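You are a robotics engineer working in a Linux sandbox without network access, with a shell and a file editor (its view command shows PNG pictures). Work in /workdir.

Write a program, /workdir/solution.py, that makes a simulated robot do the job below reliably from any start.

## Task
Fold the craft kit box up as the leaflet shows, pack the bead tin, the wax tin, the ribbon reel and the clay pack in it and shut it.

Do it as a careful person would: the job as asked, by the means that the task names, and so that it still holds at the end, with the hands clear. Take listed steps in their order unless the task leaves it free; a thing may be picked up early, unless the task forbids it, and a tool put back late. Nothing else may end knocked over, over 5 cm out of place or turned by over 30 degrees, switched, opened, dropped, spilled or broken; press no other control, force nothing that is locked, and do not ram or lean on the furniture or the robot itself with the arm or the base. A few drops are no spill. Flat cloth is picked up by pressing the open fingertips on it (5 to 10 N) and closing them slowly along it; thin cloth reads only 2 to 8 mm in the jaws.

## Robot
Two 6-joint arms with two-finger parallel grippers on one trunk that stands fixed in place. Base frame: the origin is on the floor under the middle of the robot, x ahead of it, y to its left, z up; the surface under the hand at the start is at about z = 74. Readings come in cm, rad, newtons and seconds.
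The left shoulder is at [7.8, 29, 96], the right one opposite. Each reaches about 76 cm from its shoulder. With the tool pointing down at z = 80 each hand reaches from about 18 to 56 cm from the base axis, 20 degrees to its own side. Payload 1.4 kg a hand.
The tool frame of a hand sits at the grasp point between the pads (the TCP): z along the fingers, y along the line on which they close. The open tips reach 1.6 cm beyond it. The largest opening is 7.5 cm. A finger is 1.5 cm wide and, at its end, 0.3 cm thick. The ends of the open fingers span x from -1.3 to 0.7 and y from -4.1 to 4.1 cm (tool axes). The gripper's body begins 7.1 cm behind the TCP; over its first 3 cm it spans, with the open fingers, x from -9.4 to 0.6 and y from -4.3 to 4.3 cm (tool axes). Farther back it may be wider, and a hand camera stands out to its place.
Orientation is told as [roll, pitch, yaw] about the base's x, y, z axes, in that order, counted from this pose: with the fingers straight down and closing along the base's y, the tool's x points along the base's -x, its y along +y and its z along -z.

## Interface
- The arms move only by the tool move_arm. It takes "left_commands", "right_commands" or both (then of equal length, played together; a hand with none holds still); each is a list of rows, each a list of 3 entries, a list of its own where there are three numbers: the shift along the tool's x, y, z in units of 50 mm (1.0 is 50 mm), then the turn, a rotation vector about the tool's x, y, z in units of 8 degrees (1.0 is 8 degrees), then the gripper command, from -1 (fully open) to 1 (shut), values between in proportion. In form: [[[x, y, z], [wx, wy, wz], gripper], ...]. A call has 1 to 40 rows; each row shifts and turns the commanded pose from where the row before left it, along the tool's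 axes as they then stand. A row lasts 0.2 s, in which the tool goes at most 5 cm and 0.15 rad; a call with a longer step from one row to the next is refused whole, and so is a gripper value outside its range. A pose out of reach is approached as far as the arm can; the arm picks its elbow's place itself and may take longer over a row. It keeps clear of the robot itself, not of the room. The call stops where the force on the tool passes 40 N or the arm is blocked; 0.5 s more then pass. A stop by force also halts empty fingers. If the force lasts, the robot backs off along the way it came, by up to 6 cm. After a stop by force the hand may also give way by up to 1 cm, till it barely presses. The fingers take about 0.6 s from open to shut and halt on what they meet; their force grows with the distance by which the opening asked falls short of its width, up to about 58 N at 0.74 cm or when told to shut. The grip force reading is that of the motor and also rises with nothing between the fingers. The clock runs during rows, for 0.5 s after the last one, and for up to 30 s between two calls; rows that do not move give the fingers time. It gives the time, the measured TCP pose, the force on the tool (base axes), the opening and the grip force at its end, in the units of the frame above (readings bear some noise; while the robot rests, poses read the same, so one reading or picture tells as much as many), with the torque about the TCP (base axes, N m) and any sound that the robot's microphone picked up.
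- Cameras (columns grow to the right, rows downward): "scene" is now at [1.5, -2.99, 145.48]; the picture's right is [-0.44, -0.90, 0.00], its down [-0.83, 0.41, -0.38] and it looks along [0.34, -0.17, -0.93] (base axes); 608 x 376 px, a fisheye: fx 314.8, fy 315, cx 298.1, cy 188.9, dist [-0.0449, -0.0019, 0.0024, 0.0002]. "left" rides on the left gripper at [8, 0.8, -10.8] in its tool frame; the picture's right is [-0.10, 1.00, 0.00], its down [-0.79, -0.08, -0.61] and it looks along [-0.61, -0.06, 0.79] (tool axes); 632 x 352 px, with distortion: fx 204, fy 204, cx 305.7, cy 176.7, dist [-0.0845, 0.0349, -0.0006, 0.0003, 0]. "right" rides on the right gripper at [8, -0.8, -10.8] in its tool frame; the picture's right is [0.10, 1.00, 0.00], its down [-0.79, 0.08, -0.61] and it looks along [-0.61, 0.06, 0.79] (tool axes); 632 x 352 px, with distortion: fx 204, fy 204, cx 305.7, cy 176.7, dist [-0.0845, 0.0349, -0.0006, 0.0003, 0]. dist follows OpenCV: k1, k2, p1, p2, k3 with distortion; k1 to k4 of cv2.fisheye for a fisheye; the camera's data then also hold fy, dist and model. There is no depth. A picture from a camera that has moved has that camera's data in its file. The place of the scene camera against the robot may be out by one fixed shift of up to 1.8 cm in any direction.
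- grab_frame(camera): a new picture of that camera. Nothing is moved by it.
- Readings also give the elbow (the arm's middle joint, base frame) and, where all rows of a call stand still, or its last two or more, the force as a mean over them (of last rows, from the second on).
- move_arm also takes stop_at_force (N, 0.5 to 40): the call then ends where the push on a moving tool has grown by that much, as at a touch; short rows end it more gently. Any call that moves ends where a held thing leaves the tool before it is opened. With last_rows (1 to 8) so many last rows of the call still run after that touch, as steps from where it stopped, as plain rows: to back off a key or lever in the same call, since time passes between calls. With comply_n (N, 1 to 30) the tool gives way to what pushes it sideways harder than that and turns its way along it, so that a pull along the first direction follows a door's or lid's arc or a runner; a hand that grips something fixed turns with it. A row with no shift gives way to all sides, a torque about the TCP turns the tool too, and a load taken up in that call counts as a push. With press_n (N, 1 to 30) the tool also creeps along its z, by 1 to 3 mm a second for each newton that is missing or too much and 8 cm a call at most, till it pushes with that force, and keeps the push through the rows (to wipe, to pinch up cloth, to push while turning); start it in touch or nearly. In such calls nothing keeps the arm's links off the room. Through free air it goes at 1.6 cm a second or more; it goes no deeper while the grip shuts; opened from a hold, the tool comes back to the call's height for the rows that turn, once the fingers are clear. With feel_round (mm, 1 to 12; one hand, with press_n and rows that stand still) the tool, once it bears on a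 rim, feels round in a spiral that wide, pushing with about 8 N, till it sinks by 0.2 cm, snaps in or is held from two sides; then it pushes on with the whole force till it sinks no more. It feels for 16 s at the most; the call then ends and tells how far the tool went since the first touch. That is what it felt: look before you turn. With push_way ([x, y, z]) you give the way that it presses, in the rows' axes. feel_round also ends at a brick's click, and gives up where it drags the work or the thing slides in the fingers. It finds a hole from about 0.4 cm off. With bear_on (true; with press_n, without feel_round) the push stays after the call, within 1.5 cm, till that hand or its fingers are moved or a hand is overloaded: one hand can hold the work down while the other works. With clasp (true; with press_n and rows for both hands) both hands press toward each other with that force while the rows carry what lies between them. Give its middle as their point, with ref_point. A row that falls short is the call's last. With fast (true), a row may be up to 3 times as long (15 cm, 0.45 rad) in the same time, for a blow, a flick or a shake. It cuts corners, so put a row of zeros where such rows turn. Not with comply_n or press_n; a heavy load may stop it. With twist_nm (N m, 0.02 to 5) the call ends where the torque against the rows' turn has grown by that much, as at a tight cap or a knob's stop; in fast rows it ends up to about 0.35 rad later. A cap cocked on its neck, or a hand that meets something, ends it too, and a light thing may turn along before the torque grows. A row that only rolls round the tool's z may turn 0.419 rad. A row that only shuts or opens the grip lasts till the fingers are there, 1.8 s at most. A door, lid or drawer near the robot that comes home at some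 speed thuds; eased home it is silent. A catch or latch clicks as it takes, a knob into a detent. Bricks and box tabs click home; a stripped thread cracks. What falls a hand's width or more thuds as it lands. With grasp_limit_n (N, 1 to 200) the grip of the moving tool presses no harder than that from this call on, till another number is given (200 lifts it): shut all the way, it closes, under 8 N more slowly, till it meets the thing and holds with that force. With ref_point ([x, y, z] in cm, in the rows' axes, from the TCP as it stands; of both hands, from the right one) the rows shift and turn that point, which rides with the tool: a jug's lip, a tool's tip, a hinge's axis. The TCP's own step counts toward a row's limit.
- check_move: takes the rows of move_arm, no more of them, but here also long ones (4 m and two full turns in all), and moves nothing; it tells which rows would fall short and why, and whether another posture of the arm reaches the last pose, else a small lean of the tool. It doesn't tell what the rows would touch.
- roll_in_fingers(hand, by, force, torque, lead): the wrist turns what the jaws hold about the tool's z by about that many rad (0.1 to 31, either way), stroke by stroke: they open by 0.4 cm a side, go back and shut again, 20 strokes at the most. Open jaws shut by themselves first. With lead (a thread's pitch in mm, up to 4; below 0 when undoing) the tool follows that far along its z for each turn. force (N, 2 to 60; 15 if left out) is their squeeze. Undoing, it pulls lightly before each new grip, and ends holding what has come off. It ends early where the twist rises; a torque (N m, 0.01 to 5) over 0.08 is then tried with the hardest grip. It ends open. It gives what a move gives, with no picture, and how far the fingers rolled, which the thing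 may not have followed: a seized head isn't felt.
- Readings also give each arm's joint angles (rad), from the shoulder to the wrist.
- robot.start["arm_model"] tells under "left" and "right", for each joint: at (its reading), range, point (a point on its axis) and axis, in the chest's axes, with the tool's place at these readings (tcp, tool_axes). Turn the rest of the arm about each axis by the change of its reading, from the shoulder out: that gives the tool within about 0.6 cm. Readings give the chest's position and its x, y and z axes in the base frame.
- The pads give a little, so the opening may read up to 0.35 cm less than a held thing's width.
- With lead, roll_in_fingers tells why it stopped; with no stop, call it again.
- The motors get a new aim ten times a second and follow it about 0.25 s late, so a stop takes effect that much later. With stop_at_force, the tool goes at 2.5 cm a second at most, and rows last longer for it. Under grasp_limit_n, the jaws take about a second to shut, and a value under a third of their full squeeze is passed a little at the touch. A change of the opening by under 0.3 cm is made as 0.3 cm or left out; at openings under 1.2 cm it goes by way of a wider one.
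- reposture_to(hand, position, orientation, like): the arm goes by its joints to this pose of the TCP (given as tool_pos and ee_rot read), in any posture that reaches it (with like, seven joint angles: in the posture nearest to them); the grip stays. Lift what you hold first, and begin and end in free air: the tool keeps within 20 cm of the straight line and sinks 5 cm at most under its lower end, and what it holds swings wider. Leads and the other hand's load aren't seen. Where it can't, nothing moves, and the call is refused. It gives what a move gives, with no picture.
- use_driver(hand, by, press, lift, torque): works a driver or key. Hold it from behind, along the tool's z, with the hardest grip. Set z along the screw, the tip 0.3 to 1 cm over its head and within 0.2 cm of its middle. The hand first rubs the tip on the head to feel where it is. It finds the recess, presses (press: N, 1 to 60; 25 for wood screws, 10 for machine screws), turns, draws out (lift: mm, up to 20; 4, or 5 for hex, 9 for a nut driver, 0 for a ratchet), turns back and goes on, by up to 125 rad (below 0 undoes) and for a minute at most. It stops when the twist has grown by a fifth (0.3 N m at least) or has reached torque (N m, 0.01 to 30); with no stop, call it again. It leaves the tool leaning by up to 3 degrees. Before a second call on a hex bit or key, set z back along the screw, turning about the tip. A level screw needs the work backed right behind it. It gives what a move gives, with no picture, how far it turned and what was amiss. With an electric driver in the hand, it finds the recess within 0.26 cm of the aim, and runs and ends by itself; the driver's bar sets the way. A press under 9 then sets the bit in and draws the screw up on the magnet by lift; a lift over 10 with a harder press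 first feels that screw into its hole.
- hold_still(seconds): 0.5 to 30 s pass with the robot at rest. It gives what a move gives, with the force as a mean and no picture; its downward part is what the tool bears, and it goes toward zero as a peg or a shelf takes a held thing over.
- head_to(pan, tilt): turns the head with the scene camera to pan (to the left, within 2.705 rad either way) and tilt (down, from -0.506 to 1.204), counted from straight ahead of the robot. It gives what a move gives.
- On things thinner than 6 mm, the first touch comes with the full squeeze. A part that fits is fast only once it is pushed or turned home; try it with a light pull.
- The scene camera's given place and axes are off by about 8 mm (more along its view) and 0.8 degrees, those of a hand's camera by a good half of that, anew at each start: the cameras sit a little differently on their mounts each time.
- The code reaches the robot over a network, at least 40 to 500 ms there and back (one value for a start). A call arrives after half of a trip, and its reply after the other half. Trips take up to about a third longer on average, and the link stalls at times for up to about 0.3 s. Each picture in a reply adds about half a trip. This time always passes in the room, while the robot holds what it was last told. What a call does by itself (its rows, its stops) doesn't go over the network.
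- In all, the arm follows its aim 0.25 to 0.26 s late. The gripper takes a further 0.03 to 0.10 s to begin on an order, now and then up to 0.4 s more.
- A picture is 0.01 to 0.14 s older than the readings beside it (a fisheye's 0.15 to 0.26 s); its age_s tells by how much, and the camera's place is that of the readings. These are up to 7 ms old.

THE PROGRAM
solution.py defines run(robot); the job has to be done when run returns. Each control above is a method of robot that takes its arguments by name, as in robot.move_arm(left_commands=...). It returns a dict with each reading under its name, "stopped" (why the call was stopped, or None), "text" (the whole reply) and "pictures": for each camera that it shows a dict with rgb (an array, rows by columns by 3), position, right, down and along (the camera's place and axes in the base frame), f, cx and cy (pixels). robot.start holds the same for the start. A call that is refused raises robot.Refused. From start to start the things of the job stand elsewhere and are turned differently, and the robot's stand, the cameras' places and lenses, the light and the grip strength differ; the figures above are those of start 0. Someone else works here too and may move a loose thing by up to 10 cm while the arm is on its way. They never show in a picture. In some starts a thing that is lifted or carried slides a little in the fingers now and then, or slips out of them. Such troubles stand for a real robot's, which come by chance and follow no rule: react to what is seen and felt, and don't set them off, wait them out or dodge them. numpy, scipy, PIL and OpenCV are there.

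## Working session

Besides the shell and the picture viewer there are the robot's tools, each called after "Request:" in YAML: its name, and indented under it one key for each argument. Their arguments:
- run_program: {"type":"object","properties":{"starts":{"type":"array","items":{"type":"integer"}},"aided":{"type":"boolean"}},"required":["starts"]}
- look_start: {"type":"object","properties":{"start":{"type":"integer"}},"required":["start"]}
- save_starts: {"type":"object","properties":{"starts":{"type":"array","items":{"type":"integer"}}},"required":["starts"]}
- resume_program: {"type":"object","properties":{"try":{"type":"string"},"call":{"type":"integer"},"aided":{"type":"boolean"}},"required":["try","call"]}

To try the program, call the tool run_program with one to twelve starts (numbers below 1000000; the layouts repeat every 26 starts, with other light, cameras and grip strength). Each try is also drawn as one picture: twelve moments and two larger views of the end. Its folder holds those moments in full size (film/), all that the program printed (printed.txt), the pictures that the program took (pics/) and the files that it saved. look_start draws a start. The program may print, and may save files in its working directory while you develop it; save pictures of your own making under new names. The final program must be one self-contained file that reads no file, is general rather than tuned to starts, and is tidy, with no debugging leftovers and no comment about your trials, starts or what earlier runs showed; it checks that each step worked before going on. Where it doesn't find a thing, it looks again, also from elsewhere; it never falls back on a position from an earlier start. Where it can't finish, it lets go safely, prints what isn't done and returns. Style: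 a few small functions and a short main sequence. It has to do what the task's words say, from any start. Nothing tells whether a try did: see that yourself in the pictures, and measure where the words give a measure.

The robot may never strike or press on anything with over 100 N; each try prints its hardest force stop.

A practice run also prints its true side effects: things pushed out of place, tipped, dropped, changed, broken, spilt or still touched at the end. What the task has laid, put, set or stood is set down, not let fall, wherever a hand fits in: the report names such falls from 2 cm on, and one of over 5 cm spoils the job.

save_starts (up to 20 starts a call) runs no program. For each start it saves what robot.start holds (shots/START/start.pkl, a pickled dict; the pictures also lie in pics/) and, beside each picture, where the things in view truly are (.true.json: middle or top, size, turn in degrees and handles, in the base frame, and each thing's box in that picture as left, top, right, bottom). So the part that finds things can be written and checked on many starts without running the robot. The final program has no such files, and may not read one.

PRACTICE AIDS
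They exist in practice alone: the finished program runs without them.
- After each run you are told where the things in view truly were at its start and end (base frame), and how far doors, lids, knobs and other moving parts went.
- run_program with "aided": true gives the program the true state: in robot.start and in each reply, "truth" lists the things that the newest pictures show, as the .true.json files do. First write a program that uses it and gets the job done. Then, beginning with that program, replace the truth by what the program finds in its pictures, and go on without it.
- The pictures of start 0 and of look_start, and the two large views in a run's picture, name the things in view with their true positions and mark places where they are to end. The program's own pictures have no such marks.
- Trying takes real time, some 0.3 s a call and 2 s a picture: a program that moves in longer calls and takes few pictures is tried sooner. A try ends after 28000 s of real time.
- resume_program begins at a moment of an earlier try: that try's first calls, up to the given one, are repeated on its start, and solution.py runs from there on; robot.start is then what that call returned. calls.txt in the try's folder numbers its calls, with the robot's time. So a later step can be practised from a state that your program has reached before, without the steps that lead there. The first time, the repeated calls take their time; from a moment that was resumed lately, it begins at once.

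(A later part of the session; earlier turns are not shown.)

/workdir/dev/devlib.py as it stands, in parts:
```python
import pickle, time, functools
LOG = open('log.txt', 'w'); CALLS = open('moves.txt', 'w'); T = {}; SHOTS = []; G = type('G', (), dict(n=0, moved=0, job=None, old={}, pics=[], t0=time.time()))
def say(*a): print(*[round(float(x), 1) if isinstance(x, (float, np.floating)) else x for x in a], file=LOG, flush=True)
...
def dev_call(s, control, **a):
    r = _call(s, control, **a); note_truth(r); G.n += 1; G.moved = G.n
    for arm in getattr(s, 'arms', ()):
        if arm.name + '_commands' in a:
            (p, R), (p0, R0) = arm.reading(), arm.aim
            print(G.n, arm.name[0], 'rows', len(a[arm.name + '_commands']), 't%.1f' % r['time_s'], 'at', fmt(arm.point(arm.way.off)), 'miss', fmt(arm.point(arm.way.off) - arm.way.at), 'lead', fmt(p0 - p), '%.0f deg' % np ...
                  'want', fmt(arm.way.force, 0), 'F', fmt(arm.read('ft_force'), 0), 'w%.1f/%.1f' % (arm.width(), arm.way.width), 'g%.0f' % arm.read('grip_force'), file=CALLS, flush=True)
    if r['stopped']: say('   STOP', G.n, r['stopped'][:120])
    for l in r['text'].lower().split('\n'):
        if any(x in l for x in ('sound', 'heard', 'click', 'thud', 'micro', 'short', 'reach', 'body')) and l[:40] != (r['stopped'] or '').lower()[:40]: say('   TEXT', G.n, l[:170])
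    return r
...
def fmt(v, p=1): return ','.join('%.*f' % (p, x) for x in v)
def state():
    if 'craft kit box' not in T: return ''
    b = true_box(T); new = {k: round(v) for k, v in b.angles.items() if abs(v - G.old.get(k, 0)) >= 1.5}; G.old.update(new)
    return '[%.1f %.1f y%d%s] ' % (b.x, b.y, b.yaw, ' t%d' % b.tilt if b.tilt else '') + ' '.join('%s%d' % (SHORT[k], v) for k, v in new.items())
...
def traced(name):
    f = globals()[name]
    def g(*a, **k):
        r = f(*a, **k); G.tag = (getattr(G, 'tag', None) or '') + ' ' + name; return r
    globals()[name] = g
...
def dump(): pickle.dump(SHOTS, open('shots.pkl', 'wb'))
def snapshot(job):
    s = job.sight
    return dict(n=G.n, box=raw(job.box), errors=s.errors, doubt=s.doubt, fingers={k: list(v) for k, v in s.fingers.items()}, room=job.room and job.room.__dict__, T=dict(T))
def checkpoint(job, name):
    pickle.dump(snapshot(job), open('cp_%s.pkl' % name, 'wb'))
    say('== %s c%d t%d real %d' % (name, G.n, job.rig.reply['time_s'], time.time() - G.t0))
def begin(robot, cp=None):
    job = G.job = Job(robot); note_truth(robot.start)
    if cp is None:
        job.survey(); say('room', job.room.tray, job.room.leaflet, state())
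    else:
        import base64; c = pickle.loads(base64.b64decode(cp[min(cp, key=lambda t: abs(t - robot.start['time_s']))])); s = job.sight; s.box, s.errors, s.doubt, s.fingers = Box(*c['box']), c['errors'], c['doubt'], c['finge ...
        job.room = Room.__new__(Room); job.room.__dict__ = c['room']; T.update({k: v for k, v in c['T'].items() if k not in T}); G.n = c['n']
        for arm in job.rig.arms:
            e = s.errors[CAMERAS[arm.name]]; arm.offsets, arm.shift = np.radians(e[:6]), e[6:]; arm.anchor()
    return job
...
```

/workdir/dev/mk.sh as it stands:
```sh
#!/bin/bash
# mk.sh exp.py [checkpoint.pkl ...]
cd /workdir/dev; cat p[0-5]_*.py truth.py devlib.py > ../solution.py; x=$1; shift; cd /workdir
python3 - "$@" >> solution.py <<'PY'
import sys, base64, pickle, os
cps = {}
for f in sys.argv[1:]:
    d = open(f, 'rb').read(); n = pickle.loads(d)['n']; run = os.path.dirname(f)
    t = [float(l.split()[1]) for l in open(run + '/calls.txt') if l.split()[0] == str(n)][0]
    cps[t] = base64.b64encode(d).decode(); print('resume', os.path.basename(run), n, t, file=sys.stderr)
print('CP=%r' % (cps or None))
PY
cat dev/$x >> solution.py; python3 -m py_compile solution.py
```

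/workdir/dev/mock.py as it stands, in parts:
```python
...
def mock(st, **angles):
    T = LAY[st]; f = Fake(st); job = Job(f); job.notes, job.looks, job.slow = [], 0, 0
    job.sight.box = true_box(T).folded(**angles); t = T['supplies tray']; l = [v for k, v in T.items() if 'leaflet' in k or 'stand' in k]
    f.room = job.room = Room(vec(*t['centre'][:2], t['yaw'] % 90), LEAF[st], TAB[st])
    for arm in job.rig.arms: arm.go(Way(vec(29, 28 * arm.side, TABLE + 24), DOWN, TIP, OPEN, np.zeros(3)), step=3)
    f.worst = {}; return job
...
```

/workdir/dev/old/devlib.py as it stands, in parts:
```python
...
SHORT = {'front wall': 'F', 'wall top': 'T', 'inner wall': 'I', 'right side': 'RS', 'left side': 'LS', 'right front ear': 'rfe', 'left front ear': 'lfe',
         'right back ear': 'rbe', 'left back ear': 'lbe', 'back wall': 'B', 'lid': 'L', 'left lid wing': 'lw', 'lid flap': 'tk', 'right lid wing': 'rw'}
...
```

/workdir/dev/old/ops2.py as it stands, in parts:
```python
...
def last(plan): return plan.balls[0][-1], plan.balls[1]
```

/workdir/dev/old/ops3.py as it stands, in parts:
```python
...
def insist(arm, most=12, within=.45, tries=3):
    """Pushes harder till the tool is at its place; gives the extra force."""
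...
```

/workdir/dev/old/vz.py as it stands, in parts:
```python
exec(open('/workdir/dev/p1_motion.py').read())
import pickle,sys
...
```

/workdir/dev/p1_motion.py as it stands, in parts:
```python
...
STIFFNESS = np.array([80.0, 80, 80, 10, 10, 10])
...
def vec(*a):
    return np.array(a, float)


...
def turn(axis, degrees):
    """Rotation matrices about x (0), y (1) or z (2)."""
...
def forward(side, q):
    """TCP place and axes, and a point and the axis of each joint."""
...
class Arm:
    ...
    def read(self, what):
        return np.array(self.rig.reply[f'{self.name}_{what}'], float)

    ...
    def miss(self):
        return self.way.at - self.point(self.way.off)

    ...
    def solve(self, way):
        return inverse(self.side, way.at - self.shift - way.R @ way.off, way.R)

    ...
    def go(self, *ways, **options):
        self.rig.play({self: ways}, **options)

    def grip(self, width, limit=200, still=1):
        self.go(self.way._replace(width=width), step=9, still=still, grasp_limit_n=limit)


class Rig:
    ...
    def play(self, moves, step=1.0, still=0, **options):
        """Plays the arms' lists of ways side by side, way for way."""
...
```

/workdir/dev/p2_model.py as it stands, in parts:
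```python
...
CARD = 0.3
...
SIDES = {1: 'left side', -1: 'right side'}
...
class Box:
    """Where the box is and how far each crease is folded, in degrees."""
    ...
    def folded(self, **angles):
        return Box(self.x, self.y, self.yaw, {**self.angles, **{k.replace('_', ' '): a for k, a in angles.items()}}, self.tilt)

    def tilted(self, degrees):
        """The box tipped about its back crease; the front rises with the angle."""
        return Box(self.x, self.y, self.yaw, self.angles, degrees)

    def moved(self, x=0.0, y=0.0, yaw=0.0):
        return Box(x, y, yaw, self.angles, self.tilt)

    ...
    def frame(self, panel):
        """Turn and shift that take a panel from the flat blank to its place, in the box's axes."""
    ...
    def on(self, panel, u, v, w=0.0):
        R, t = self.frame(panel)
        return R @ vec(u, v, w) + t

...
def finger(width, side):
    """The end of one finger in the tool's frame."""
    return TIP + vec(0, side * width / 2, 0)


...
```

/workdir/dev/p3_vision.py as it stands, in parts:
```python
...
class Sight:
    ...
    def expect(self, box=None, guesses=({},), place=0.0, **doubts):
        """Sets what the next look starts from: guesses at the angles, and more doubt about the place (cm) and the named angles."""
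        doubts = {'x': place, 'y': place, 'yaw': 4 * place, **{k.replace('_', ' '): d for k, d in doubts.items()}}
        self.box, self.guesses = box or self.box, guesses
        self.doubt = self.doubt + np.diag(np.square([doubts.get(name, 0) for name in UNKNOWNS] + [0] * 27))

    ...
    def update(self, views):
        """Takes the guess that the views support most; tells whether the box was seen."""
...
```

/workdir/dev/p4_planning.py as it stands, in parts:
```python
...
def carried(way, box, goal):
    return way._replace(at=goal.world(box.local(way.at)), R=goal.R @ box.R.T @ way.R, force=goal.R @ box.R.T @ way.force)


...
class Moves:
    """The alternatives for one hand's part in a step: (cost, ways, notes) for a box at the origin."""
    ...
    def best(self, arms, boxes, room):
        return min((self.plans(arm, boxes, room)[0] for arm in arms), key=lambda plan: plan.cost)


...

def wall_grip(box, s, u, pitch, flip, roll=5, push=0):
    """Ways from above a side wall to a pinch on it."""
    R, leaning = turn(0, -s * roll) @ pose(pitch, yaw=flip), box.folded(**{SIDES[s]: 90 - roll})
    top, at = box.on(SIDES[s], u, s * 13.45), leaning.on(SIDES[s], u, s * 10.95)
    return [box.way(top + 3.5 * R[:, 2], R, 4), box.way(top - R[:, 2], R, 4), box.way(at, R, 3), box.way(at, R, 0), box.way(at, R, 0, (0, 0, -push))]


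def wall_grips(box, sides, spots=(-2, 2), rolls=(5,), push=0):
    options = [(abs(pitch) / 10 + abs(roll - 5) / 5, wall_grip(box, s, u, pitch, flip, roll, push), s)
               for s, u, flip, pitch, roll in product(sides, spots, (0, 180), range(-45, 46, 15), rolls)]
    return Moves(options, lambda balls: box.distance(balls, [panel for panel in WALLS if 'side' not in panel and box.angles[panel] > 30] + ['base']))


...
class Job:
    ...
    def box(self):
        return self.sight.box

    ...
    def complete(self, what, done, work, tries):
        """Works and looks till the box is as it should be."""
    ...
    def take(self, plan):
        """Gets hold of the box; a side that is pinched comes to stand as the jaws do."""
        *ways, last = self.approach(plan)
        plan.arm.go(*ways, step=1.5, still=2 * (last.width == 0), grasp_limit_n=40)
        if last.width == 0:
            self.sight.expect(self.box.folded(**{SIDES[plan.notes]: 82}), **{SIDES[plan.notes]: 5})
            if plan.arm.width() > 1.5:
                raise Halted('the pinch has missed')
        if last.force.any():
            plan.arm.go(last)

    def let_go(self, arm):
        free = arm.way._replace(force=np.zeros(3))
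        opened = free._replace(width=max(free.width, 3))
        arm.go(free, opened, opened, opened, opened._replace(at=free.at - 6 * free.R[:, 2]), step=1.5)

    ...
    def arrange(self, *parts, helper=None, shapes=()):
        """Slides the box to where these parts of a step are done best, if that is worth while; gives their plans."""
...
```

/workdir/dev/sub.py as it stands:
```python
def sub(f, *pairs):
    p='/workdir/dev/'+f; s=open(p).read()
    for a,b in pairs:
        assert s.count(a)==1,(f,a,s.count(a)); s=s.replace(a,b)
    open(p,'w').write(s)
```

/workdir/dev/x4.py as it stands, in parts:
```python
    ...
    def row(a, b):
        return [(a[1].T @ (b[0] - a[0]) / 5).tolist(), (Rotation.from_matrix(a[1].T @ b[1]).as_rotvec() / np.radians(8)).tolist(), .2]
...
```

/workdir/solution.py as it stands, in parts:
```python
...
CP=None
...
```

```bash
cd /workdir
cat > dev/p5_3front.py <<'EOF'


# ---------------------------------------------------------------- the front: wall, top and inner wall

TILT = 18
LOCKED = dict(front=90, top=80, inner=100)
# The box's tilt, the three creases, where the finger bears on the inner wall, the share of the hand's lean, its opening, its push and lift.
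ROLL = [(18, -3, 5, 4, 17.7, 1, 0, 1.5, 1), (18, 12, 5, 4, 17.7, 1, 0, 1.5, 1.2), (18, 28, 5, 4, 17.7, 1, 0, 1.5, 1),
        (14, 44, 5, 4, 17.7, 1, 0, 1.5, 0.5), (9, 58, 5, 4, 17.7, 1, 0, 1.5, 0), (0, 75, 8, 5, 16.2, 1, 0, 2, 0),
        (0, 91, 10, 8, 16.4, 1, 0, 3, 0), (0, 91, 30, 8, 16.4, 1, 0, 4, 0), (0, 91, 50, 8, 16.4, 1, 3, 4, 0),
        (0, 91, 70, 8, 16.4, 1, 4.8, 4, 0), (0, 91, 88, 8, 16.4, 0.8, 4.8, 4, 0), (0, 91, 92, 28, 16.4, 0.5, 4.2, 5, 0),
        (0, 91, 92, 50, 16.3, 0.3, 3.4, 5, 0)]


class Roller:
    """Jaws across the front: one finger lifts the three panels by their edge and rolls them over the ears."""

    def __init__(self, box, flip, v, slant, lean):
        self.box, self.flip, self.v, self.slant, self.lean = box, flip, v, slant, lean

    def hand(self, lean):
        return turn(1, -lean) @ turn(0, self.slant) @ turn(2, 90 * self.flip)

    def ways(self):
        pad = vec(-0.6, -0.8 * self.flip, -0.5)
        ways = [self.box.tilted(TILT).way(vec(-20.5, self.v, z), self.hand(self.lean + TILT), 0, off=pad) for z in (6, 0.3)]
        for tilt, front, top, inner, r, share, width, push, lift in ROLL:
            shape = self.box.tilted(tilt).folded(front=front, top=top, inner=inner)
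            ways.append(shape.way(shape.on('inner', -r, self.v, -CARD / 2), self.hand(share * self.lean + tilt), width,
                                  shape.frame('inner')[0] @ vec(lift, 0, push), pad if tilt else finger(width, -self.flip)))
        return ways

    def astride(self, lean, width, z=1.8, push=0):
        return self.box.way(vec(-7.8 + width / 2, self.v, z), self.hand(lean), width, (0, 0, -push))


@lru_cache
def rollers():
    options = []
    for flip, v, slant, lean in product((1, -1), (0, -3, 3), range(-30, 41, 10), (30, 20)):
        roller = Roller(Box(0, 0, 0), flip, v, slant, lean)
        options.append((abs(v) + (30 - lean) / 2 + abs(slant - 15 * flip) / 5, roller.ways() + [roller.astride(-4, 1)], (flip, v, slant, lean)))
    return Moves(options)


def roll_over(rig, holder, worker, roller):
    """One hand tips the box's front up, so that the other gets under the edge, and then holds the box down."""
    grip, ways, extra = holder.way._replace(force=np.zeros(3)), roller.ways(), np.zeros(3)
    held = [carried(grip, roller.box, roller.box.tilted(row[0])) for row in ROLL[:6]]
    holder.go(grip, held[0])
    worker.go(*ways[:2])
    rig.play({holder: held, worker: ways[2:8]}, step=0.7)
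    holder.go(grip._replace(force=-18 * Z))
    for way in ways[8:]:
        worker.go(way._replace(force=way.force + 0.7 * extra))
        worker.insist()
        extra = worker.way.force - way.force


def lock(arm, roller):
    """Squeezes the double wall and rocks it, till the tabs ride over the floor and click into their slots."""
    arm.go(roller.astride(6, 3.4, 1.2), roller.astride(6, 2.2, 1.2))
    for lean in (12, 15, 18):
        arm.go(roller.astride(6, 1.8)._replace(width=0), still=2, grasp_limit_n=200)
        arm.go(roller.astride(lean, 1.5)._replace(width=0), step=0.5)
        arm.go(roller.astride(-4, 1.1, push=4)._replace(width=0), step=0.5)
        if arm.width() < 1.05:
            break


def right_side_wall(job, s, arm):
    """Pinches a side upright, where the crease's friction then keeps it, so that its ears stand level."""
    plan = wall_grips(job.box.moved(), [s], (-3, 0, 3), (-4,)).best([arm], [job.box], job.room)
    if plan.cost < 100:
        job.take(plan)
        job.let_go(arm)


def fold_front(job):
    def work():
        shape = job.box.moved()
        hold, roll = job.arrange(rollers(), helper=wall_grips(shape, SIDES, (2, 3), (0,), 18, [shape.tilted(TILT)]))
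        right_side_wall(job, -hold.notes, roll.arm)
        job.take(hold)
        job.approach(roll, alone=False)
        roller = Roller(job.box, *roll.notes)
        guesses = [dict(front=0, top=0, inner=0), dict(front=25, top=5, inner=5), dict(front=50, top=20, inner=5), dict(front=52, top=57, inner=36), LOCKED]
        job.sight.expect(guesses=guesses, place=1, front=8, top=10, inner=10)
        roll_over(job.rig, hold.arm, roll.arm, roller)
        lock(roll.arm, roller)
        job.let_go(roll.arm)
        job.let_go(hold.arm)

    job.complete('the front wall is not locked', lambda: job.box.angles['front'] > 80, work, 1)
EOF
python3 - <<'EOF'
exec(open('dev/sub.py').read())
sub('p1_motion.py', ("    def grip(self, width", '''    def insist(self, most=12):
        """Pushes harder till the tool is at its place."""
        _, _, points, axes = forward(self.side, self.q)
        J = np.cross(axes, (self.way.at - points) / 100)
        for _ in range(3):
            if np.linalg.norm(self.miss()) > 0.5:
                force = self.way.force + np.linalg.solve(100 * J.T @ (J / STIFFNESS[:, None]) + 0.1 * np.eye(3), self.miss())
                self.go(self.way._replace(force=force * min(1, most / np.linalg.norm(force))))

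    def grip(self, width'''))
sub('p4_planning.py',
 ("def wall_grip(box, s, u, pitch, flip, roll=5, push=0):\n    \"\"\"Ways from above a side wall to a pinch on it.\"\"\"", "def wall_grip(box, s, u, pitch, flip, roll, push, then):\n    \"\"\"Ways from above a side wall to a pinch on it, on to where the box may then be taken, and to pushing it down.\"\"\""),
 ("    return [box.way(top + 3.5 * R[:, 2], R, 4), box.way(top - R[:, 2], R, 4), box.way(at, R, 3), box.way(at, R, 0), box.way(at, R, 0, (0, 0, -push))]",
  "    return [box.way(top + 3.5 * R[:, 2], R, 4), box.way(top - R[:, 2], R, 4), box.way(at, R, 3),\n            *(there.way(at, R, 0) for there in (box, *then)), box.way(at, R, 0, (0, 0, -push))]"),
 ("rolls=(5,), push=0):", "rolls=(5,), push=0, then=()):"), ("flip, roll, push), s)", "flip, roll, push, then), s)"),
 ("plan.arm.go(*ways, step=1.5, still=2 * (last.width == 0), grasp_limit_n=40)", "plan.arm.go(*ways[:4], step=1.5, still=2 * (last.width == 0), grasp_limit_n=200)"))
sub('devlib.py', ("""'g%.0f' % arm.read('grip_force'), file=CALLS""", """'g%.0f' % arm.read('grip_force'), state(G.old2), file=CALLS"""),
 ("old={}, pics", "old={}, old2={}, pics"), ("def state():\n", "def state(old=G.old):\n"), ("abs(v - G.old.get(k, 0)) >= 1.5}; G.old.update(new)", "abs(v - old.get(k, 0)) >= 1.5}; old.update(new)"))
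EOF
cat > dev/x3.py <<'EOF'
for n in ('catch', 'overfold', 'lock'): traced(n)
_pe = push_ear
def push_ear(job, ear, plan, guesses):
    t = ' %s %s' % (SHORT[ear], 'press' if plan.ways[0].width else 'sweep'); G.tag = None
    ap = job.approach
    def approach(*a, **k):
        w = ap(*a, **k); G.tag = t; return w
    job.approach = approach
    try: _pe(job, ear, plan, guesses)
    finally: del job.approach
STEPS = dict(sides=raise_sides, ears=fold_ears, front=fold_front)
@guarded
def run(robot):
    job = begin(robot, CP); names = list(STEPS)
    for n in names[names.index(G.stage) + 1 if CP else 0:]: STEPS[n](job); checkpoint(job, n)
EOF
python3 - <<'EOF'
exec(open('dev/sub.py').read())
sub('devlib.py', ("pickle.dump(snapshot(job), open('cp_%s.pkl'", "pickle.dump(dict(snapshot(job), stage=name), open('cp_%s.pkl'"), ("G.n = c['n']", "G.n = c['n']; G.stage = c.get('stage')"))
EOF
cat > dev/mall.sh <<'EOF'
#!/bin/bash
cd /workdir; python3 dev/mock.py "$1" $(seq 0 12) > tmp/m1.txt 2>&1 & python3 dev/mock.py "$1" $(seq 13 25) > tmp/m2.txt 2>&1; wait; cat tmp/m1.txt tmp/m2.txt
EOF
chmod +x dev/mall.sh; dev/mall.sh "raise_sides(job); fold_ears(job); job.notes=[]; f.worst={}; f.calls=0; fold_front(job)"
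```

```text
0 (37,16,-8) l1+r14 | c26 t337 p70 cpu18/7
1 (33,11,43) >l2(37,18,53) l1+r11 | c31 t394 p79 cpu30/13 slack(-0.0, 'work')
2 (34,14,-19) >l0(40,0,41) l2+r10 | c31 t355 p73 cpu13/3
3 (29,14,48) l4+r5 | c26 t375 p73 cpu20/5
4 (38,19,0) >l2(49,18,10) l2+r6 | c31 t389 p73 cpu17/3
5 (39,15,9) >l0(49,9,9) l2+r4 | c31 t358 p70 cpu13/2
6 (33,18,53) >l0(40,15,53) l1+r4 | c31 t380 p73 cpu17/9 slack(0.0, 'work')
7 (35,19,-8) l1+r16 | c26 t342 p70 cpu13/3
8 (45,17,-37) l2+r4 | c26 t337 p67 cpu11/4
9 (35,16,2) >l0(49,18,-18) l4+r8 | c31 t374 p76 cpu15/3
10 (40,20,-33) l9+r6 | c26 t354 p70 cpu13/2
11 (35,20,-13) l2+r6 | c26 t363 p73 cpu17/4
12 (42,11,9) >r0(46,6,-21) r2+l9 | c31 t354 p73 cpu29/8 room(-3.18, 'work', 31, array([ 47.,  23., 103.]))
13 (33,12,-1) l6+r5 | c26 t349 p70 cpu13/3
14 (34,7,69) l4+r3 | c26 t373 p73 cpu12/3
15 (39,17,29) >l2(43,9,39) l1+r6 | c31 t412 p79 cpu18/6
16 (36,17,-33) l9+r5 | c26 t353 p67 cpu12/3
17 (40,11,8) r2+l9 | c26 t337 p67 cpu10/3
18 (31,15,-14) >l3(49,12,6) l2+r4 | c31 t377 p76 cpu17/5
19 (48,21,-2) >l0(49,18,-12) l4+r5 | c31 t375 p73 cpu11/2
20 (39,16,59) l2+r11 | c26 t347 p67 cpu8/2
21 (42,20,38) >l0(37,18,38) l1+r14 | c31 t407 p82 cpu26/10
22 (33,11,5) r6+l12 | c26 t340 p70 cpu14/3
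23 (31,20,-13) >l0(46,9,7) l2+r25 | c31 t392 p79 cpu28/8
24 (40,20,-15) >l0(49,12,25) l2+r4 | c31 t368 p73 cpu15/4 slack(-0.0, 'work')
25 (29,15,4) >l0(49,12,14) l2+r4 | c31 t370 p76 cpu19/4
```

```bash
cd /workdir && dev/mk.sh x3.py
```

```text
(no output)
```

Request:
run_program:
  starts: [0,1,12,19,23]
  aided: true

```text
start 0: the program ran to its end; ended at 604 s after 263 calls; force stops 0; side effects: none; picture: runs/056_start0/film.png
truly, at the start (base frame, cm): craft kit box middle [37.7, 16.8, 74.1], turned -98.0 degrees; bead tin middle [58.1, -12.1, 75.3], turned 171.0 degrees; craft kit box inside top [37.9, 16.8, 74.3], turned -98.0 degrees; wax tin middle [48.6, -10.6, 75.3], turned 171.0 degrees; ribbon reel middle [56.5, -21.6, 75.3], turned 171.0 degrees; clay pack middle [47.0, -20.1, 75.3], turned 171.0 degrees; craft kit box front wall middle [27.7, 18.3, 74.1], turned to -0.0 degrees (shut 90.0, open 0.0); craft kit box wall top middle [25.0, 18.6, 74.1], turned to -0.0 degrees (shut 90.0, open 0.0); craft kit box right front ear middle [26.0, 7.3, 74.1], turned to -0.0 degrees (shut 90.0, open 0.0); craft kit box inner wall middle [22.3, 19.0, 74.1], turned to -0.0 degrees (shut 90.0, open 0.0); craft kit box right side middle [36.2, 5.9, 74.1], turned to 0.0 degrees (shut 90.0, open 0.0); supplies tray middle [52.6, -16.1, 74.5], turned 171.0 degrees; craft kit box left front ear middle [29.1, 29.2, 74.1], turned to -0.0 degrees (shut 90.0, open 0.0); craft kit box left side middle [39.3, 27.8, 74.1], turned to 0.0 degrees (shut 90.0, open 0.0); craft kit box back wall middle [47.7, 15.4, 74.1], turned to -0.0 degrees (shut 90.0, open 0.0); craft kit box right back ear middle [46.1, 4.5, 74.1], turned to 0.0 degrees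 (shut 90.0, open 0.0)
truly, at the end (base frame, cm): craft kit box middle [62.0, 22.7, 74.2], turned -78.0 degrees; bead tin middle [58.1, -12.1, 75.3], turned 171.0 degrees; craft kit box inside top [62.1, 22.7, 74.3], turned -78.0 degrees; wax tin middle [48.6, -10.6, 75.3], turned 171.0 degrees; ribbon reel middle [56.5, -21.6, 75.3], turned 171.0 degrees; clay pack middle [47.0, -20.1, 75.3], turned 171.0 degrees; craft kit box inner wall middle [50.3, 20.3, 80.7], turned to 1.5 degrees (shut 90.0, open 0.0); craft kit box wall top middle [51.4, 20.5, 78.2], turned to 13.0 degrees (shut 90.0, open 0.0); craft kit box left front ear middle [53.1, 27.3, 77.1], turned to 81.6 degrees (shut 90.0, open 0.0); craft kit box front wall middle [53.0, 20.8, 76.0], turned to 51.5 degrees (shut 90.0, open 0.0); supplies tray middle [52.6, -16.1, 74.5], turned 171.0 degrees; craft kit box right front ear middle [55.9, 15.3, 76.9], turned to 87.5 degrees (shut 90.0, open 0.0); craft kit box left side middle [60.1, 31.7, 76.5], turned to 78.2 degrees (shut 90.0, open 0.0); box folding leaflet middle [52.2, 62.2, 87.3], turned -91.0 degrees; craft kit box right side middle [63.8, 13.9, 76.5], turned to 83.1 degrees (shut 90.0, open 0.0); craft kit box left back ear middle [67.9, 30.6, 77.0], turned to 88.1 degrees (shut 90.0, open 0.0)
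truly, parts that move: craft kit box front wall turns from 90 (shut) to 0 (open) degrees: -0 at the start, -0 to 90.7 on the way, 51.5 at the end; craft kit box wall top turns from 90 (shut) to 0 (open) degrees: -0 at the start, -0.1 to 27.3 on the way, 13 at the end; craft kit box right front ear turns from 90 (shut) to 0 (open) degrees: -0 at the start, -26.4 to 162.6 on the way, 87.5 at the end; craft kit box inner wall turns from 90 (shut) to 0 (open) degrees: -0 at the start, -0 to 12.7 on the way, 1.5 at the end; craft kit box right side turns from 90 (shut) to 0 (open) degrees: 0 at the start, 0 to 148 on the way, 83.1 at the end; craft kit box left front ear turns from 90 (shut) to 0 (open) degrees: -0 at the start, -10.9 to 156.4 on the way, 81.6 at the end; craft kit box left side turns from 90 (shut) to 0 (open) degrees: 0 at the start, 0 to 140.7 on the way, 78.2 at the end; craft kit box back wall turns from 90 (shut) to 0 (open) degrees: -0 at the start, -1 to 9.1 on the way, -0 at the end

start 1: the program ran to its end; ended at 707 s after 327 calls; force stops 0; side effects: none; picture: runs/056_start1/film.png
truly, at the start (base frame, cm): craft kit box middle [33.3, 11.1, 74.1], turned -47.0 degrees; bead tin middle [58.0, -7.2, 75.3], turned 36.0 degrees; craft kit box inside top [33.4, 11.2, 74.3], turned -47.0 degrees; wax tin middle [65.7, -1.6, 75.3], turned 36.0 degrees; ribbon reel middle [52.3, 0.5, 75.3], turned 36.0 degrees; clay pack middle [60.0, 6.2, 75.3], turned 36.0 degrees; craft kit box left side middle [25.7, 19.2, 74.1], turned to 0.0 degrees (shut 90.0, open 0.0); craft kit box front wall middle [25.9, 4.2, 74.1], turned to -0.0 degrees (shut 90.0, open 0.0); craft kit box back wall middle [40.6, 18.0, 74.1], turned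 to -0.0 degrees (shut 90.0, open 0.0); craft kit box wall top middle [23.9, 2.4, 74.1], turned to -0.0 degrees (shut 90.0, open 0.0); craft kit box left front ear middle [18.2, 12.2, 74.1], turned to -0.0 degrees (shut 90.0, open 0.0); craft kit box left back ear middle [33.1, 26.0, 74.1], turned to 0.0 degrees (shut 90.0, open 0.0); craft kit box right side middle [40.8, 3.0, 74.1], turned to 0.0 degrees (shut 90.0, open 0.0); craft kit box inner wall middle [21.9, 0.5, 74.1], turned to -0.0 degrees (shut 90.0, open 0.0); craft kit box right front ear middle [33.3, -4.0, 74.1], turned to -0.0 degrees (shut 90.0, open 0.0); craft kit box right back ear middle [48.1, 9.8, 74.1], turned to 0.0 degrees (shut 90.0, open 0.0)
truly, at the end (base frame, cm): craft kit box middle [37.3, -4.1, 74.1], turned 18.0 degrees; bead tin middle [58.6, -7.1, 75.3], turned 35.0 degrees; craft kit box inside top [37.2, -3.9, 74.3], turned 18.0 degrees; wax tin middle [66.5, -1.7, 75.3], turned 35.0 degrees; ribbon reel middle [53.2, 0.7, 75.3], turned 35.0 degrees; clay pack middle [61.0, 6.2, 75.3], turned 35.0 degrees; craft kit box wall top middle [39.6, -11.0, 79.0], turned to 76.5 degrees (shut 90.0, open 0.0); craft kit box left front ear middle [34.1, -12.8, 76.6], turned to 89.6 degrees (shut 90.0, open 0.0); craft kit box inner wall middle [39.5, -10.7, 76.7], turned to 102.4 degrees (shut 90.0, open 0.0); craft kit box front wall middle [39.7, -11.3, 76.6], turned to 89.6 degrees (shut 90.0, open 0.0); craft kit box right back ear middle [40.6, 5.2, 76.6], turned to 80.9 degrees (shut 90.0, open 0.0); craft kit box right side middle [45.5, -1.3, 76.6], turned to 88.6 degrees (shut 90.0, open 0.0); craft kit box left side middle [29.0, -6.8, 76.6], turned to 88.6 degrees (shut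 90.0, open 0.0); craft kit box right front ear middle [45.1, -9.2, 76.6], turned to 89.6 degrees (shut 90.0, open 0.0); craft kit box back wall middle [34.1, 5.5, 74.2], turned to 2.3 degrees (shut 90.0, open 0.0); craft kit box right lid wing middle [40.5, 18.0, 74.6], turned to 0.2 degrees (shut 90.0, open 0.0)
truly, parts that move: craft kit box left side turns from 90 (shut) to 0 (open) degrees: 0 at the start, 0 to 142.7 on the way, 88.6 at the end; craft kit box front wall turns from 90 (shut) to 0 (open) degrees: -0 at the start, -0 to 91.3 on the way, 89.6 at the end; craft kit box back wall turns from 90 (shut) to 0 (open) degrees: -0 at the start, -0.7 to 16.2 on the way, 2.3 at the end; craft kit box wall top turns from 90 (shut) to 0 (open) degrees: -0 at the start, -0.1 to 95.8 on the way, 76.5 at the end; craft kit box left front ear turns from 90 (shut) to 0 (open) degrees: -0 at the start, -16.5 to 171.2 on the way, 89.6 at the end; craft kit box left back ear turns from 90 (shut) to 0 (open) degrees: 0 at the start, -16.5 to 170.5 on the way, 89 at the end; craft kit box right side turns from 90 (shut) to 0 (open) degrees: 0 at the start, 0 to 144.7 on the way, 88.6 at the end; craft kit box inner wall turns from 90 (shut) to 0 (open) degrees: -0 at the start, -0 to 105.6 on the way, 102.4 at the end

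start 12: the program ran to its end; ended at 617 s after 294 calls; force stops 0; side effects: none; picture: runs/056_start12/film.png
truly, at the start (base frame, cm): craft kit box middle [42.0, 11.6, 74.1], turned -81.0 degrees; bead tin middle [27.8, -20.9, 75.3], turned -38.0 degrees; craft kit box inside top [42.2, 11.6, 74.3], turned -81.0 degrees; wax tin middle [35.4, -26.7, 75.3], turned -38.0 degrees; ribbon reel middle [33.7, -13.3, 75.3], turned -38.0 degrees; clay pack middle [41.3, -19.1, 75.3], turned -38.0 degrees; craft kit box inner wall middle [26.7, 9.3, 74.1], turned to 0.0 degrees (shut 90.0, open 0.0); craft kit box wall top middle [29.4, 9.7, 74.1], turned to -0.0 degrees (shut 90.0, open 0.0); craft kit box front wall middle [32.1, 10.1, 74.1], turned to -0.0 degrees (shut 90.0, open 0.0); craft kit box right front ear middle [33.5, -0.9, 74.1], turned to -0.0 degrees (shut 90.0, open 0.0); craft kit box left front ear middle [30.3, 21.0, 74.1], turned to -0.0 degrees (shut 90.0, open 0.0); supplies tray middle [34.5, -20.0, 74.5], turned -38.0 degrees; craft kit box right side middle [43.7, 0.6, 74.1], turned to 0.0 degrees (shut 90.0, open 0.0); craft kit box left side middle [40.4, 22.5, 74.1], turned to 0.0 degrees (shut 90.0, open 0.0); craft kit box back wall middle [52.0, 13.1, 74.1], turned to -0.0 degrees (shut 90.0, open 0.0); craft kit box right back ear middle [53.6, 2.1, 74.1], turned to 0.0 degrees (shut 90.0, open 0.0)
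truly, at the end (base frame, cm): craft kit box middle [47.7, 4.0, 74.2], turned -103.0 degrees; bead tin middle [27.8, -21.0, 75.3], turned -38.0 degrees; craft kit box inside top [47.8, 4.0, 74.3], turned -103.0 degrees; wax tin middle [35.4, -26.8, 75.3], turned -37.0 degrees; ribbon reel middle [33.7, -13.3, 75.3], turned -37.0 degrees; clay pack middle [41.3, -19.2, 75.3], turned -37.0 degrees; craft kit box wall top middle [40.5, 5.7, 79.0], turned to 76.3 degrees (shut 90.0, open 0.0); craft kit box right side middle [45.7, -4.4, 76.6], turned to 88.6 degrees (shut 90.0, open 0.0); craft kit box inner wall middle [40.9, 5.6, 76.7], turned to 102.6 degrees (shut 90.0, open 0.0); craft kit box front wall middle [40.2, 5.8, 76.6], turned to 89.6 degrees (shut 90.0, open 0.0); craft kit box right front ear middle [39.2, 0.0, 76.6], turned to 89.6 degrees (shut 90.0, open 0.0); craft kit box right back ear middle [53.6, -3.5, 76.6], turned to 86.7 degrees (shut 90.0, open 0.0); craft kit box left side middle [49.6, 12.5, 76.6], turned to 88.6 degrees (shut 90.0, open 0.0); craft kit box left back ear middle [56.3, 8.3, 76.6], turned to 86.4 degrees (shut 90.0, open 0.0); craft kit box back wall middle [57.5, 1.8, 74.1], turned to -0.0 degrees (shut 90.0, open 0.0); supplies tray middle [34.6, -20.1, 74.5], turned -37.0 degrees
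truly, parts that move: craft kit box inner wall turns from 90 (shut) to 0 (open) degrees: 0 at the start, 0 to 116.1 on the way, 102.6 at the end; craft kit box wall top turns from 90 (shut) to 0 (open) degrees: -0 at the start, -0.1 to 97.2 on the way, 76.3 at the end; craft kit box front wall turns from 90 (shut) to 0 (open) degrees: -0 at the start, -0.5 to 90.9 on the way, 89.6 at the end; craft kit box right front ear turns from 90 (shut) to 0 (open) degrees: -0 at the start, -21.6 to 160.9 on the way, 89.6 at the end; craft kit box left front ear turns from 90 (shut) to 0 (open) degrees: -0 at the start, -29.6 to 150.8 on the way, 89.6 at the end; craft kit box right side turns from 90 (shut) to 0 (open) degrees: 0 at the start, 0 to 146 on the way, 88.6 at the end; craft kit box left side turns from 90 (shut) to 0 (open) degrees: 0 at the start, 0 to 149.1 on the way, 88.6 at the end; craft kit box back wall turns from 90 (shut) to 0 (open) degrees: -0 at the start, -1 to 10.2 on the way, -0 at the end

start 19: the program ran to its end; ended at 494 s after 239 calls; force stops 0; side effects: none; picture: runs/056_start19/film.png
truly, at the start (base frame, cm): craft kit box middle [48.0, 21.5, 74.1], turned -92.0 degrees; bead tin middle [47.5, -12.5, 75.3], turned -31.0 degrees; craft kit box inside top [48.2, 21.5, 74.3], turned -92.0 degrees; wax tin middle [55.8, -17.4, 75.3], turned -31.0 degrees; ribbon reel middle [52.4, -4.2, 75.3], turned -31.0 degrees; clay pack middle [60.7, -9.1, 75.3], turned -31.0 degrees; craft kit box right front ear middle [37.3, 10.9, 74.1], turned to -0.0 degrees (shut 90.0, open 0.0); craft kit box inner wall middle [32.5, 22.2, 74.1], turned to 0.0 degrees (shut 90.0, open 0.0); craft kit box wall top middle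 [35.2, 22.0, 74.1], turned to -0.0 degrees (shut 90.0, open 0.0); craft kit box front wall middle [38.0, 21.9, 74.1], turned to -0.0 degrees (shut 90.0, open 0.0); craft kit box right side middle [47.6, 10.4, 74.1], turned to 0.0 degrees (shut 90.0, open 0.0); craft kit box left front ear middle [38.3, 33.0, 74.1], turned to -0.0 degrees (shut 90.0, open 0.0); craft kit box left side middle [48.5, 32.6, 74.1], turned to 0.0 degrees (shut 90.0, open 0.0); craft kit box right back ear middle [57.6, 10.0, 74.1], turned to 0.0 degrees (shut 90.0, open 0.0); craft kit box back wall middle [58.1, 21.1, 74.1], turned to -0.0 degrees (shut 90.0, open 0.0); supplies tray middle [54.1, -10.8, 74.5], turned -31.0 degrees
truly, at the end (base frame, cm): craft kit box middle [55.2, 15.0, 74.2], turned -89.0 degrees; bead tin middle [47.5, -12.5, 75.3], turned -31.0 degrees; craft kit box inside top [55.4, 15.0, 74.3], turned -89.0 degrees; wax tin middle [55.8, -17.4, 75.3], turned -31.0 degrees; ribbon reel middle [52.4, -4.2, 75.3], turned -31.0 degrees; clay pack middle [60.7, -9.1, 75.3], turned -31.0 degrees; craft kit box right front ear middle [45.6, 6.8, 76.9], turned to 31.9 degrees (shut 90.0, open 0.0); craft kit box left side middle [55.0, 24.1, 76.5], turned to 79.0 degrees (shut 90.0, open 0.0); craft kit box left front ear middle [46.8, 21.2, 77.0], turned to 71.7 degrees (shut 90.0, open 0.0); craft kit box front wall middle [45.1, 14.8, 74.1], turned to -0.0 degrees (shut 90.0, open 0.0); craft kit box wall top middle [42.4, 14.7, 74.2], turned to 0.0 degrees (shut 90.0, open 0.0); craft kit box inner wall middle [39.7, 14.6, 74.2], turned to 0.1 degrees (shut 90.0, open 0.0); craft kit box right side middle [55.5, 5.6, 76.4], turned to 71.4 degrees (shut 90.0,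 open 0.0); craft kit box left back ear middle [65.0, 24.6, 76.5], turned to -3.9 degrees (shut 90.0, open 0.0); craft kit box back wall middle [65.3, 15.3, 74.2], turned to 0.0 degrees (shut 90.0, open 0.0); craft kit box right back ear middle [65.5, 5.5, 76.3], turned to -7.4 degrees (shut 90.0, open 0.0)
truly, parts that move: craft kit box right front ear turns from 90 (shut) to 0 (open) degrees: -0 at the start, -22.6 to 91.1 on the way, 31.9 at the end; craft kit box inner wall turns from 90 (shut) to 0 (open) degrees: 0 at the start, 0 to 0.1 on the way, 0.1 at the end; craft kit box wall top turns from 90 (shut) to 0 (open) degrees: -0 at the start, -0 to -0 on the way, 0 at the end; craft kit box front wall turns from 90 (shut) to 0 (open) degrees: -0 at the start, -0 to 0.1 on the way, -0 at the end; craft kit box right side turns from 90 (shut) to 0 (open) degrees: 0 at the start, 0 to 146.7 on the way, 71.4 at the end; craft kit box left front ear turns from 90 (shut) to 0 (open) degrees: -0 at the start, -19.1 to 137.7 on the way, 71.7 at the end; craft kit box left side turns from 90 (shut) to 0 (open) degrees: 0 at the start, 0 to 145.3 on the way, 79 at the end; craft kit box right back ear turns from 90 (shut) to 0 (open) degrees: 0 at the start, -22.8 to 0.1 on the way, -7.4 at the end

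start 23: the program ran to its end; ended at 826 s after 403 calls; force stops 1, the hardest at 55 N; side effects: none; picture: runs/056_start23/film.png
truly, at the start (base frame, cm): craft kit box middle [31.6, 20.5, 74.1], turned -103.0 degrees; bead tin middle [32.0, -12.4, 75.3], turned -74.0 degrees; craft kit box inside top [31.7, 20.5, 74.3], turned -103.0 degrees; wax tin middle [34.6, -21.7, 75.3], turned -74.0 degrees; ribbon reel middle [41.2, -9.8, 75.3], turned -74.0 degrees; clay pack middle [43.8, -19.1, 75.3], turned -74.0 degrees; craft kit box right side middle [29.1, 9.7, 74.1], turned to 0.0 degrees (shut 90.0, open 0.0); craft kit box right front ear middle [19.1, 12.0, 74.1], turned to -0.0 degrees (shut 90.0, open 0.0); craft kit box right back ear middle [38.9, 7.5, 74.1], turned to 0.0 degrees (shut 90.0, open 0.0); craft kit box front wall middle [21.8, 22.8, 74.1], turned to -0.0 degrees (shut 90.0, open 0.0); craft kit box wall top middle [19.1, 23.4, 74.1], turned to -0.0 degrees (shut 90.0, open 0.0); craft kit box back wall middle [41.4, 18.3, 74.1], turned to -0.0 degrees (shut 90.0, open 0.0); craft kit box inner wall middle [16.5, 24.0, 74.1], turned to -0.0 degrees (shut 90.0, open 0.0); craft kit box right lid wing middle [48.8, 6.3, 74.1], turned to 0.0 degrees (shut 90.0, open 0.0); craft kit box left side middle [34.0, 31.3, 74.1], turned to 0.0 degrees (shut 90.0, open 0.0); craft kit box left front ear middle [24.1, 33.6, 74.1], turned to -0.0 degrees (shut 90.0, open 0.0)
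truly, at the end (base frame, cm): craft kit box middle [48.0, 12.8, 74.2], turned -120.0 degrees; bead tin middle [32.0, -12.4, 75.3], turned -74.0 degrees; craft kit box inside top [48.1, 12.7, 74.3], turned -120.0 degrees; wax tin middle [34.6, -21.7, 75.3], turned -74.0 degrees; ribbon reel middle [41.2, -9.8, 75.3], turned -74.0 degrees; clay pack middle [43.8, -19.1, 75.3], turned -74.0 degrees; craft kit box right front ear middle [36.8, 11.6, 76.8], turned to 53.1 degrees (shut 90.0, open 0.0); craft kit box wall top middle [36.9, 19.2, 74.2], turned to 0.0 degrees (shut 90.0, open 0.0); craft kit box inner wall middle [34.5, 20.5, 74.2], turned to 0.0 degrees (shut 90.0, open 0.0); craft kit box front wall middle [39.2, 17.8, 74.2], turned to 0.1 degrees (shut 90.0, open 0.0); craft kit box right side middle [43.6, 5.1, 76.6], turned to 83.4 degrees (shut 90.0, open 0.0); craft kit box left front ear middle [43.6, 22.7, 76.9], turned to 61.9 degrees (shut 90.0, open 0.0); craft kit box left side middle [52.4, 20.6, 76.5], turned to 82.5 degrees (shut 90.0, open 0.0); craft kit box right back ear middle [52.0, -0.3, 76.5], turned to -9.4 degrees (shut 90.0, open 0.0); craft kit box back wall middle [56.7, 7.8, 74.2], turned to 0.0 degrees (shut 90.0, open 0.0); craft kit box left back ear middle [61.3, 15.8, 76.5], turned to -5.3 degrees (shut 90.0, open 0.0)
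truly, parts that move: craft kit box right side turns from 90 (shut) to 0 (open) degrees: 0 at the start, 0 to 147.8 on the way, 83.4 at the end; craft kit box right front ear turns from 90 (shut) to 0 (open) degrees: -0 at the start, -25.9 to 86 on the way, 53.1 at the end; craft kit box right back ear turns from 90 (shut) to 0 (open) degrees: 0 at the start, -26.2 to 0 on the way, -9.4 at the end; craft kit box front wall turns from 90 (shut) to 0 (open) degrees: -0 at the start, -0.1 to 0.6 on the way, 0.1 at the end; craft kit box wall top turns from 90 (shut) to 0 (open) degrees: -0 at the start, -0 to -0 on the way, 0 at the end; craft kit box back wall turns from 90 (shut) to 0 (open) degrees: -0 at the start, -0.8 to 0.2 on the way, 0 at the end; craft kit box inner wall turns from 90 (shut) to 0 (open) degrees: -0 at the start, -0 to -0 on the way, 0 at the end; craft kit box right lid wing turns from 90 (shut) to 0 (open) degrees: 0 at the start, 0 to 0.2 on the way, 0.2 at the end
```

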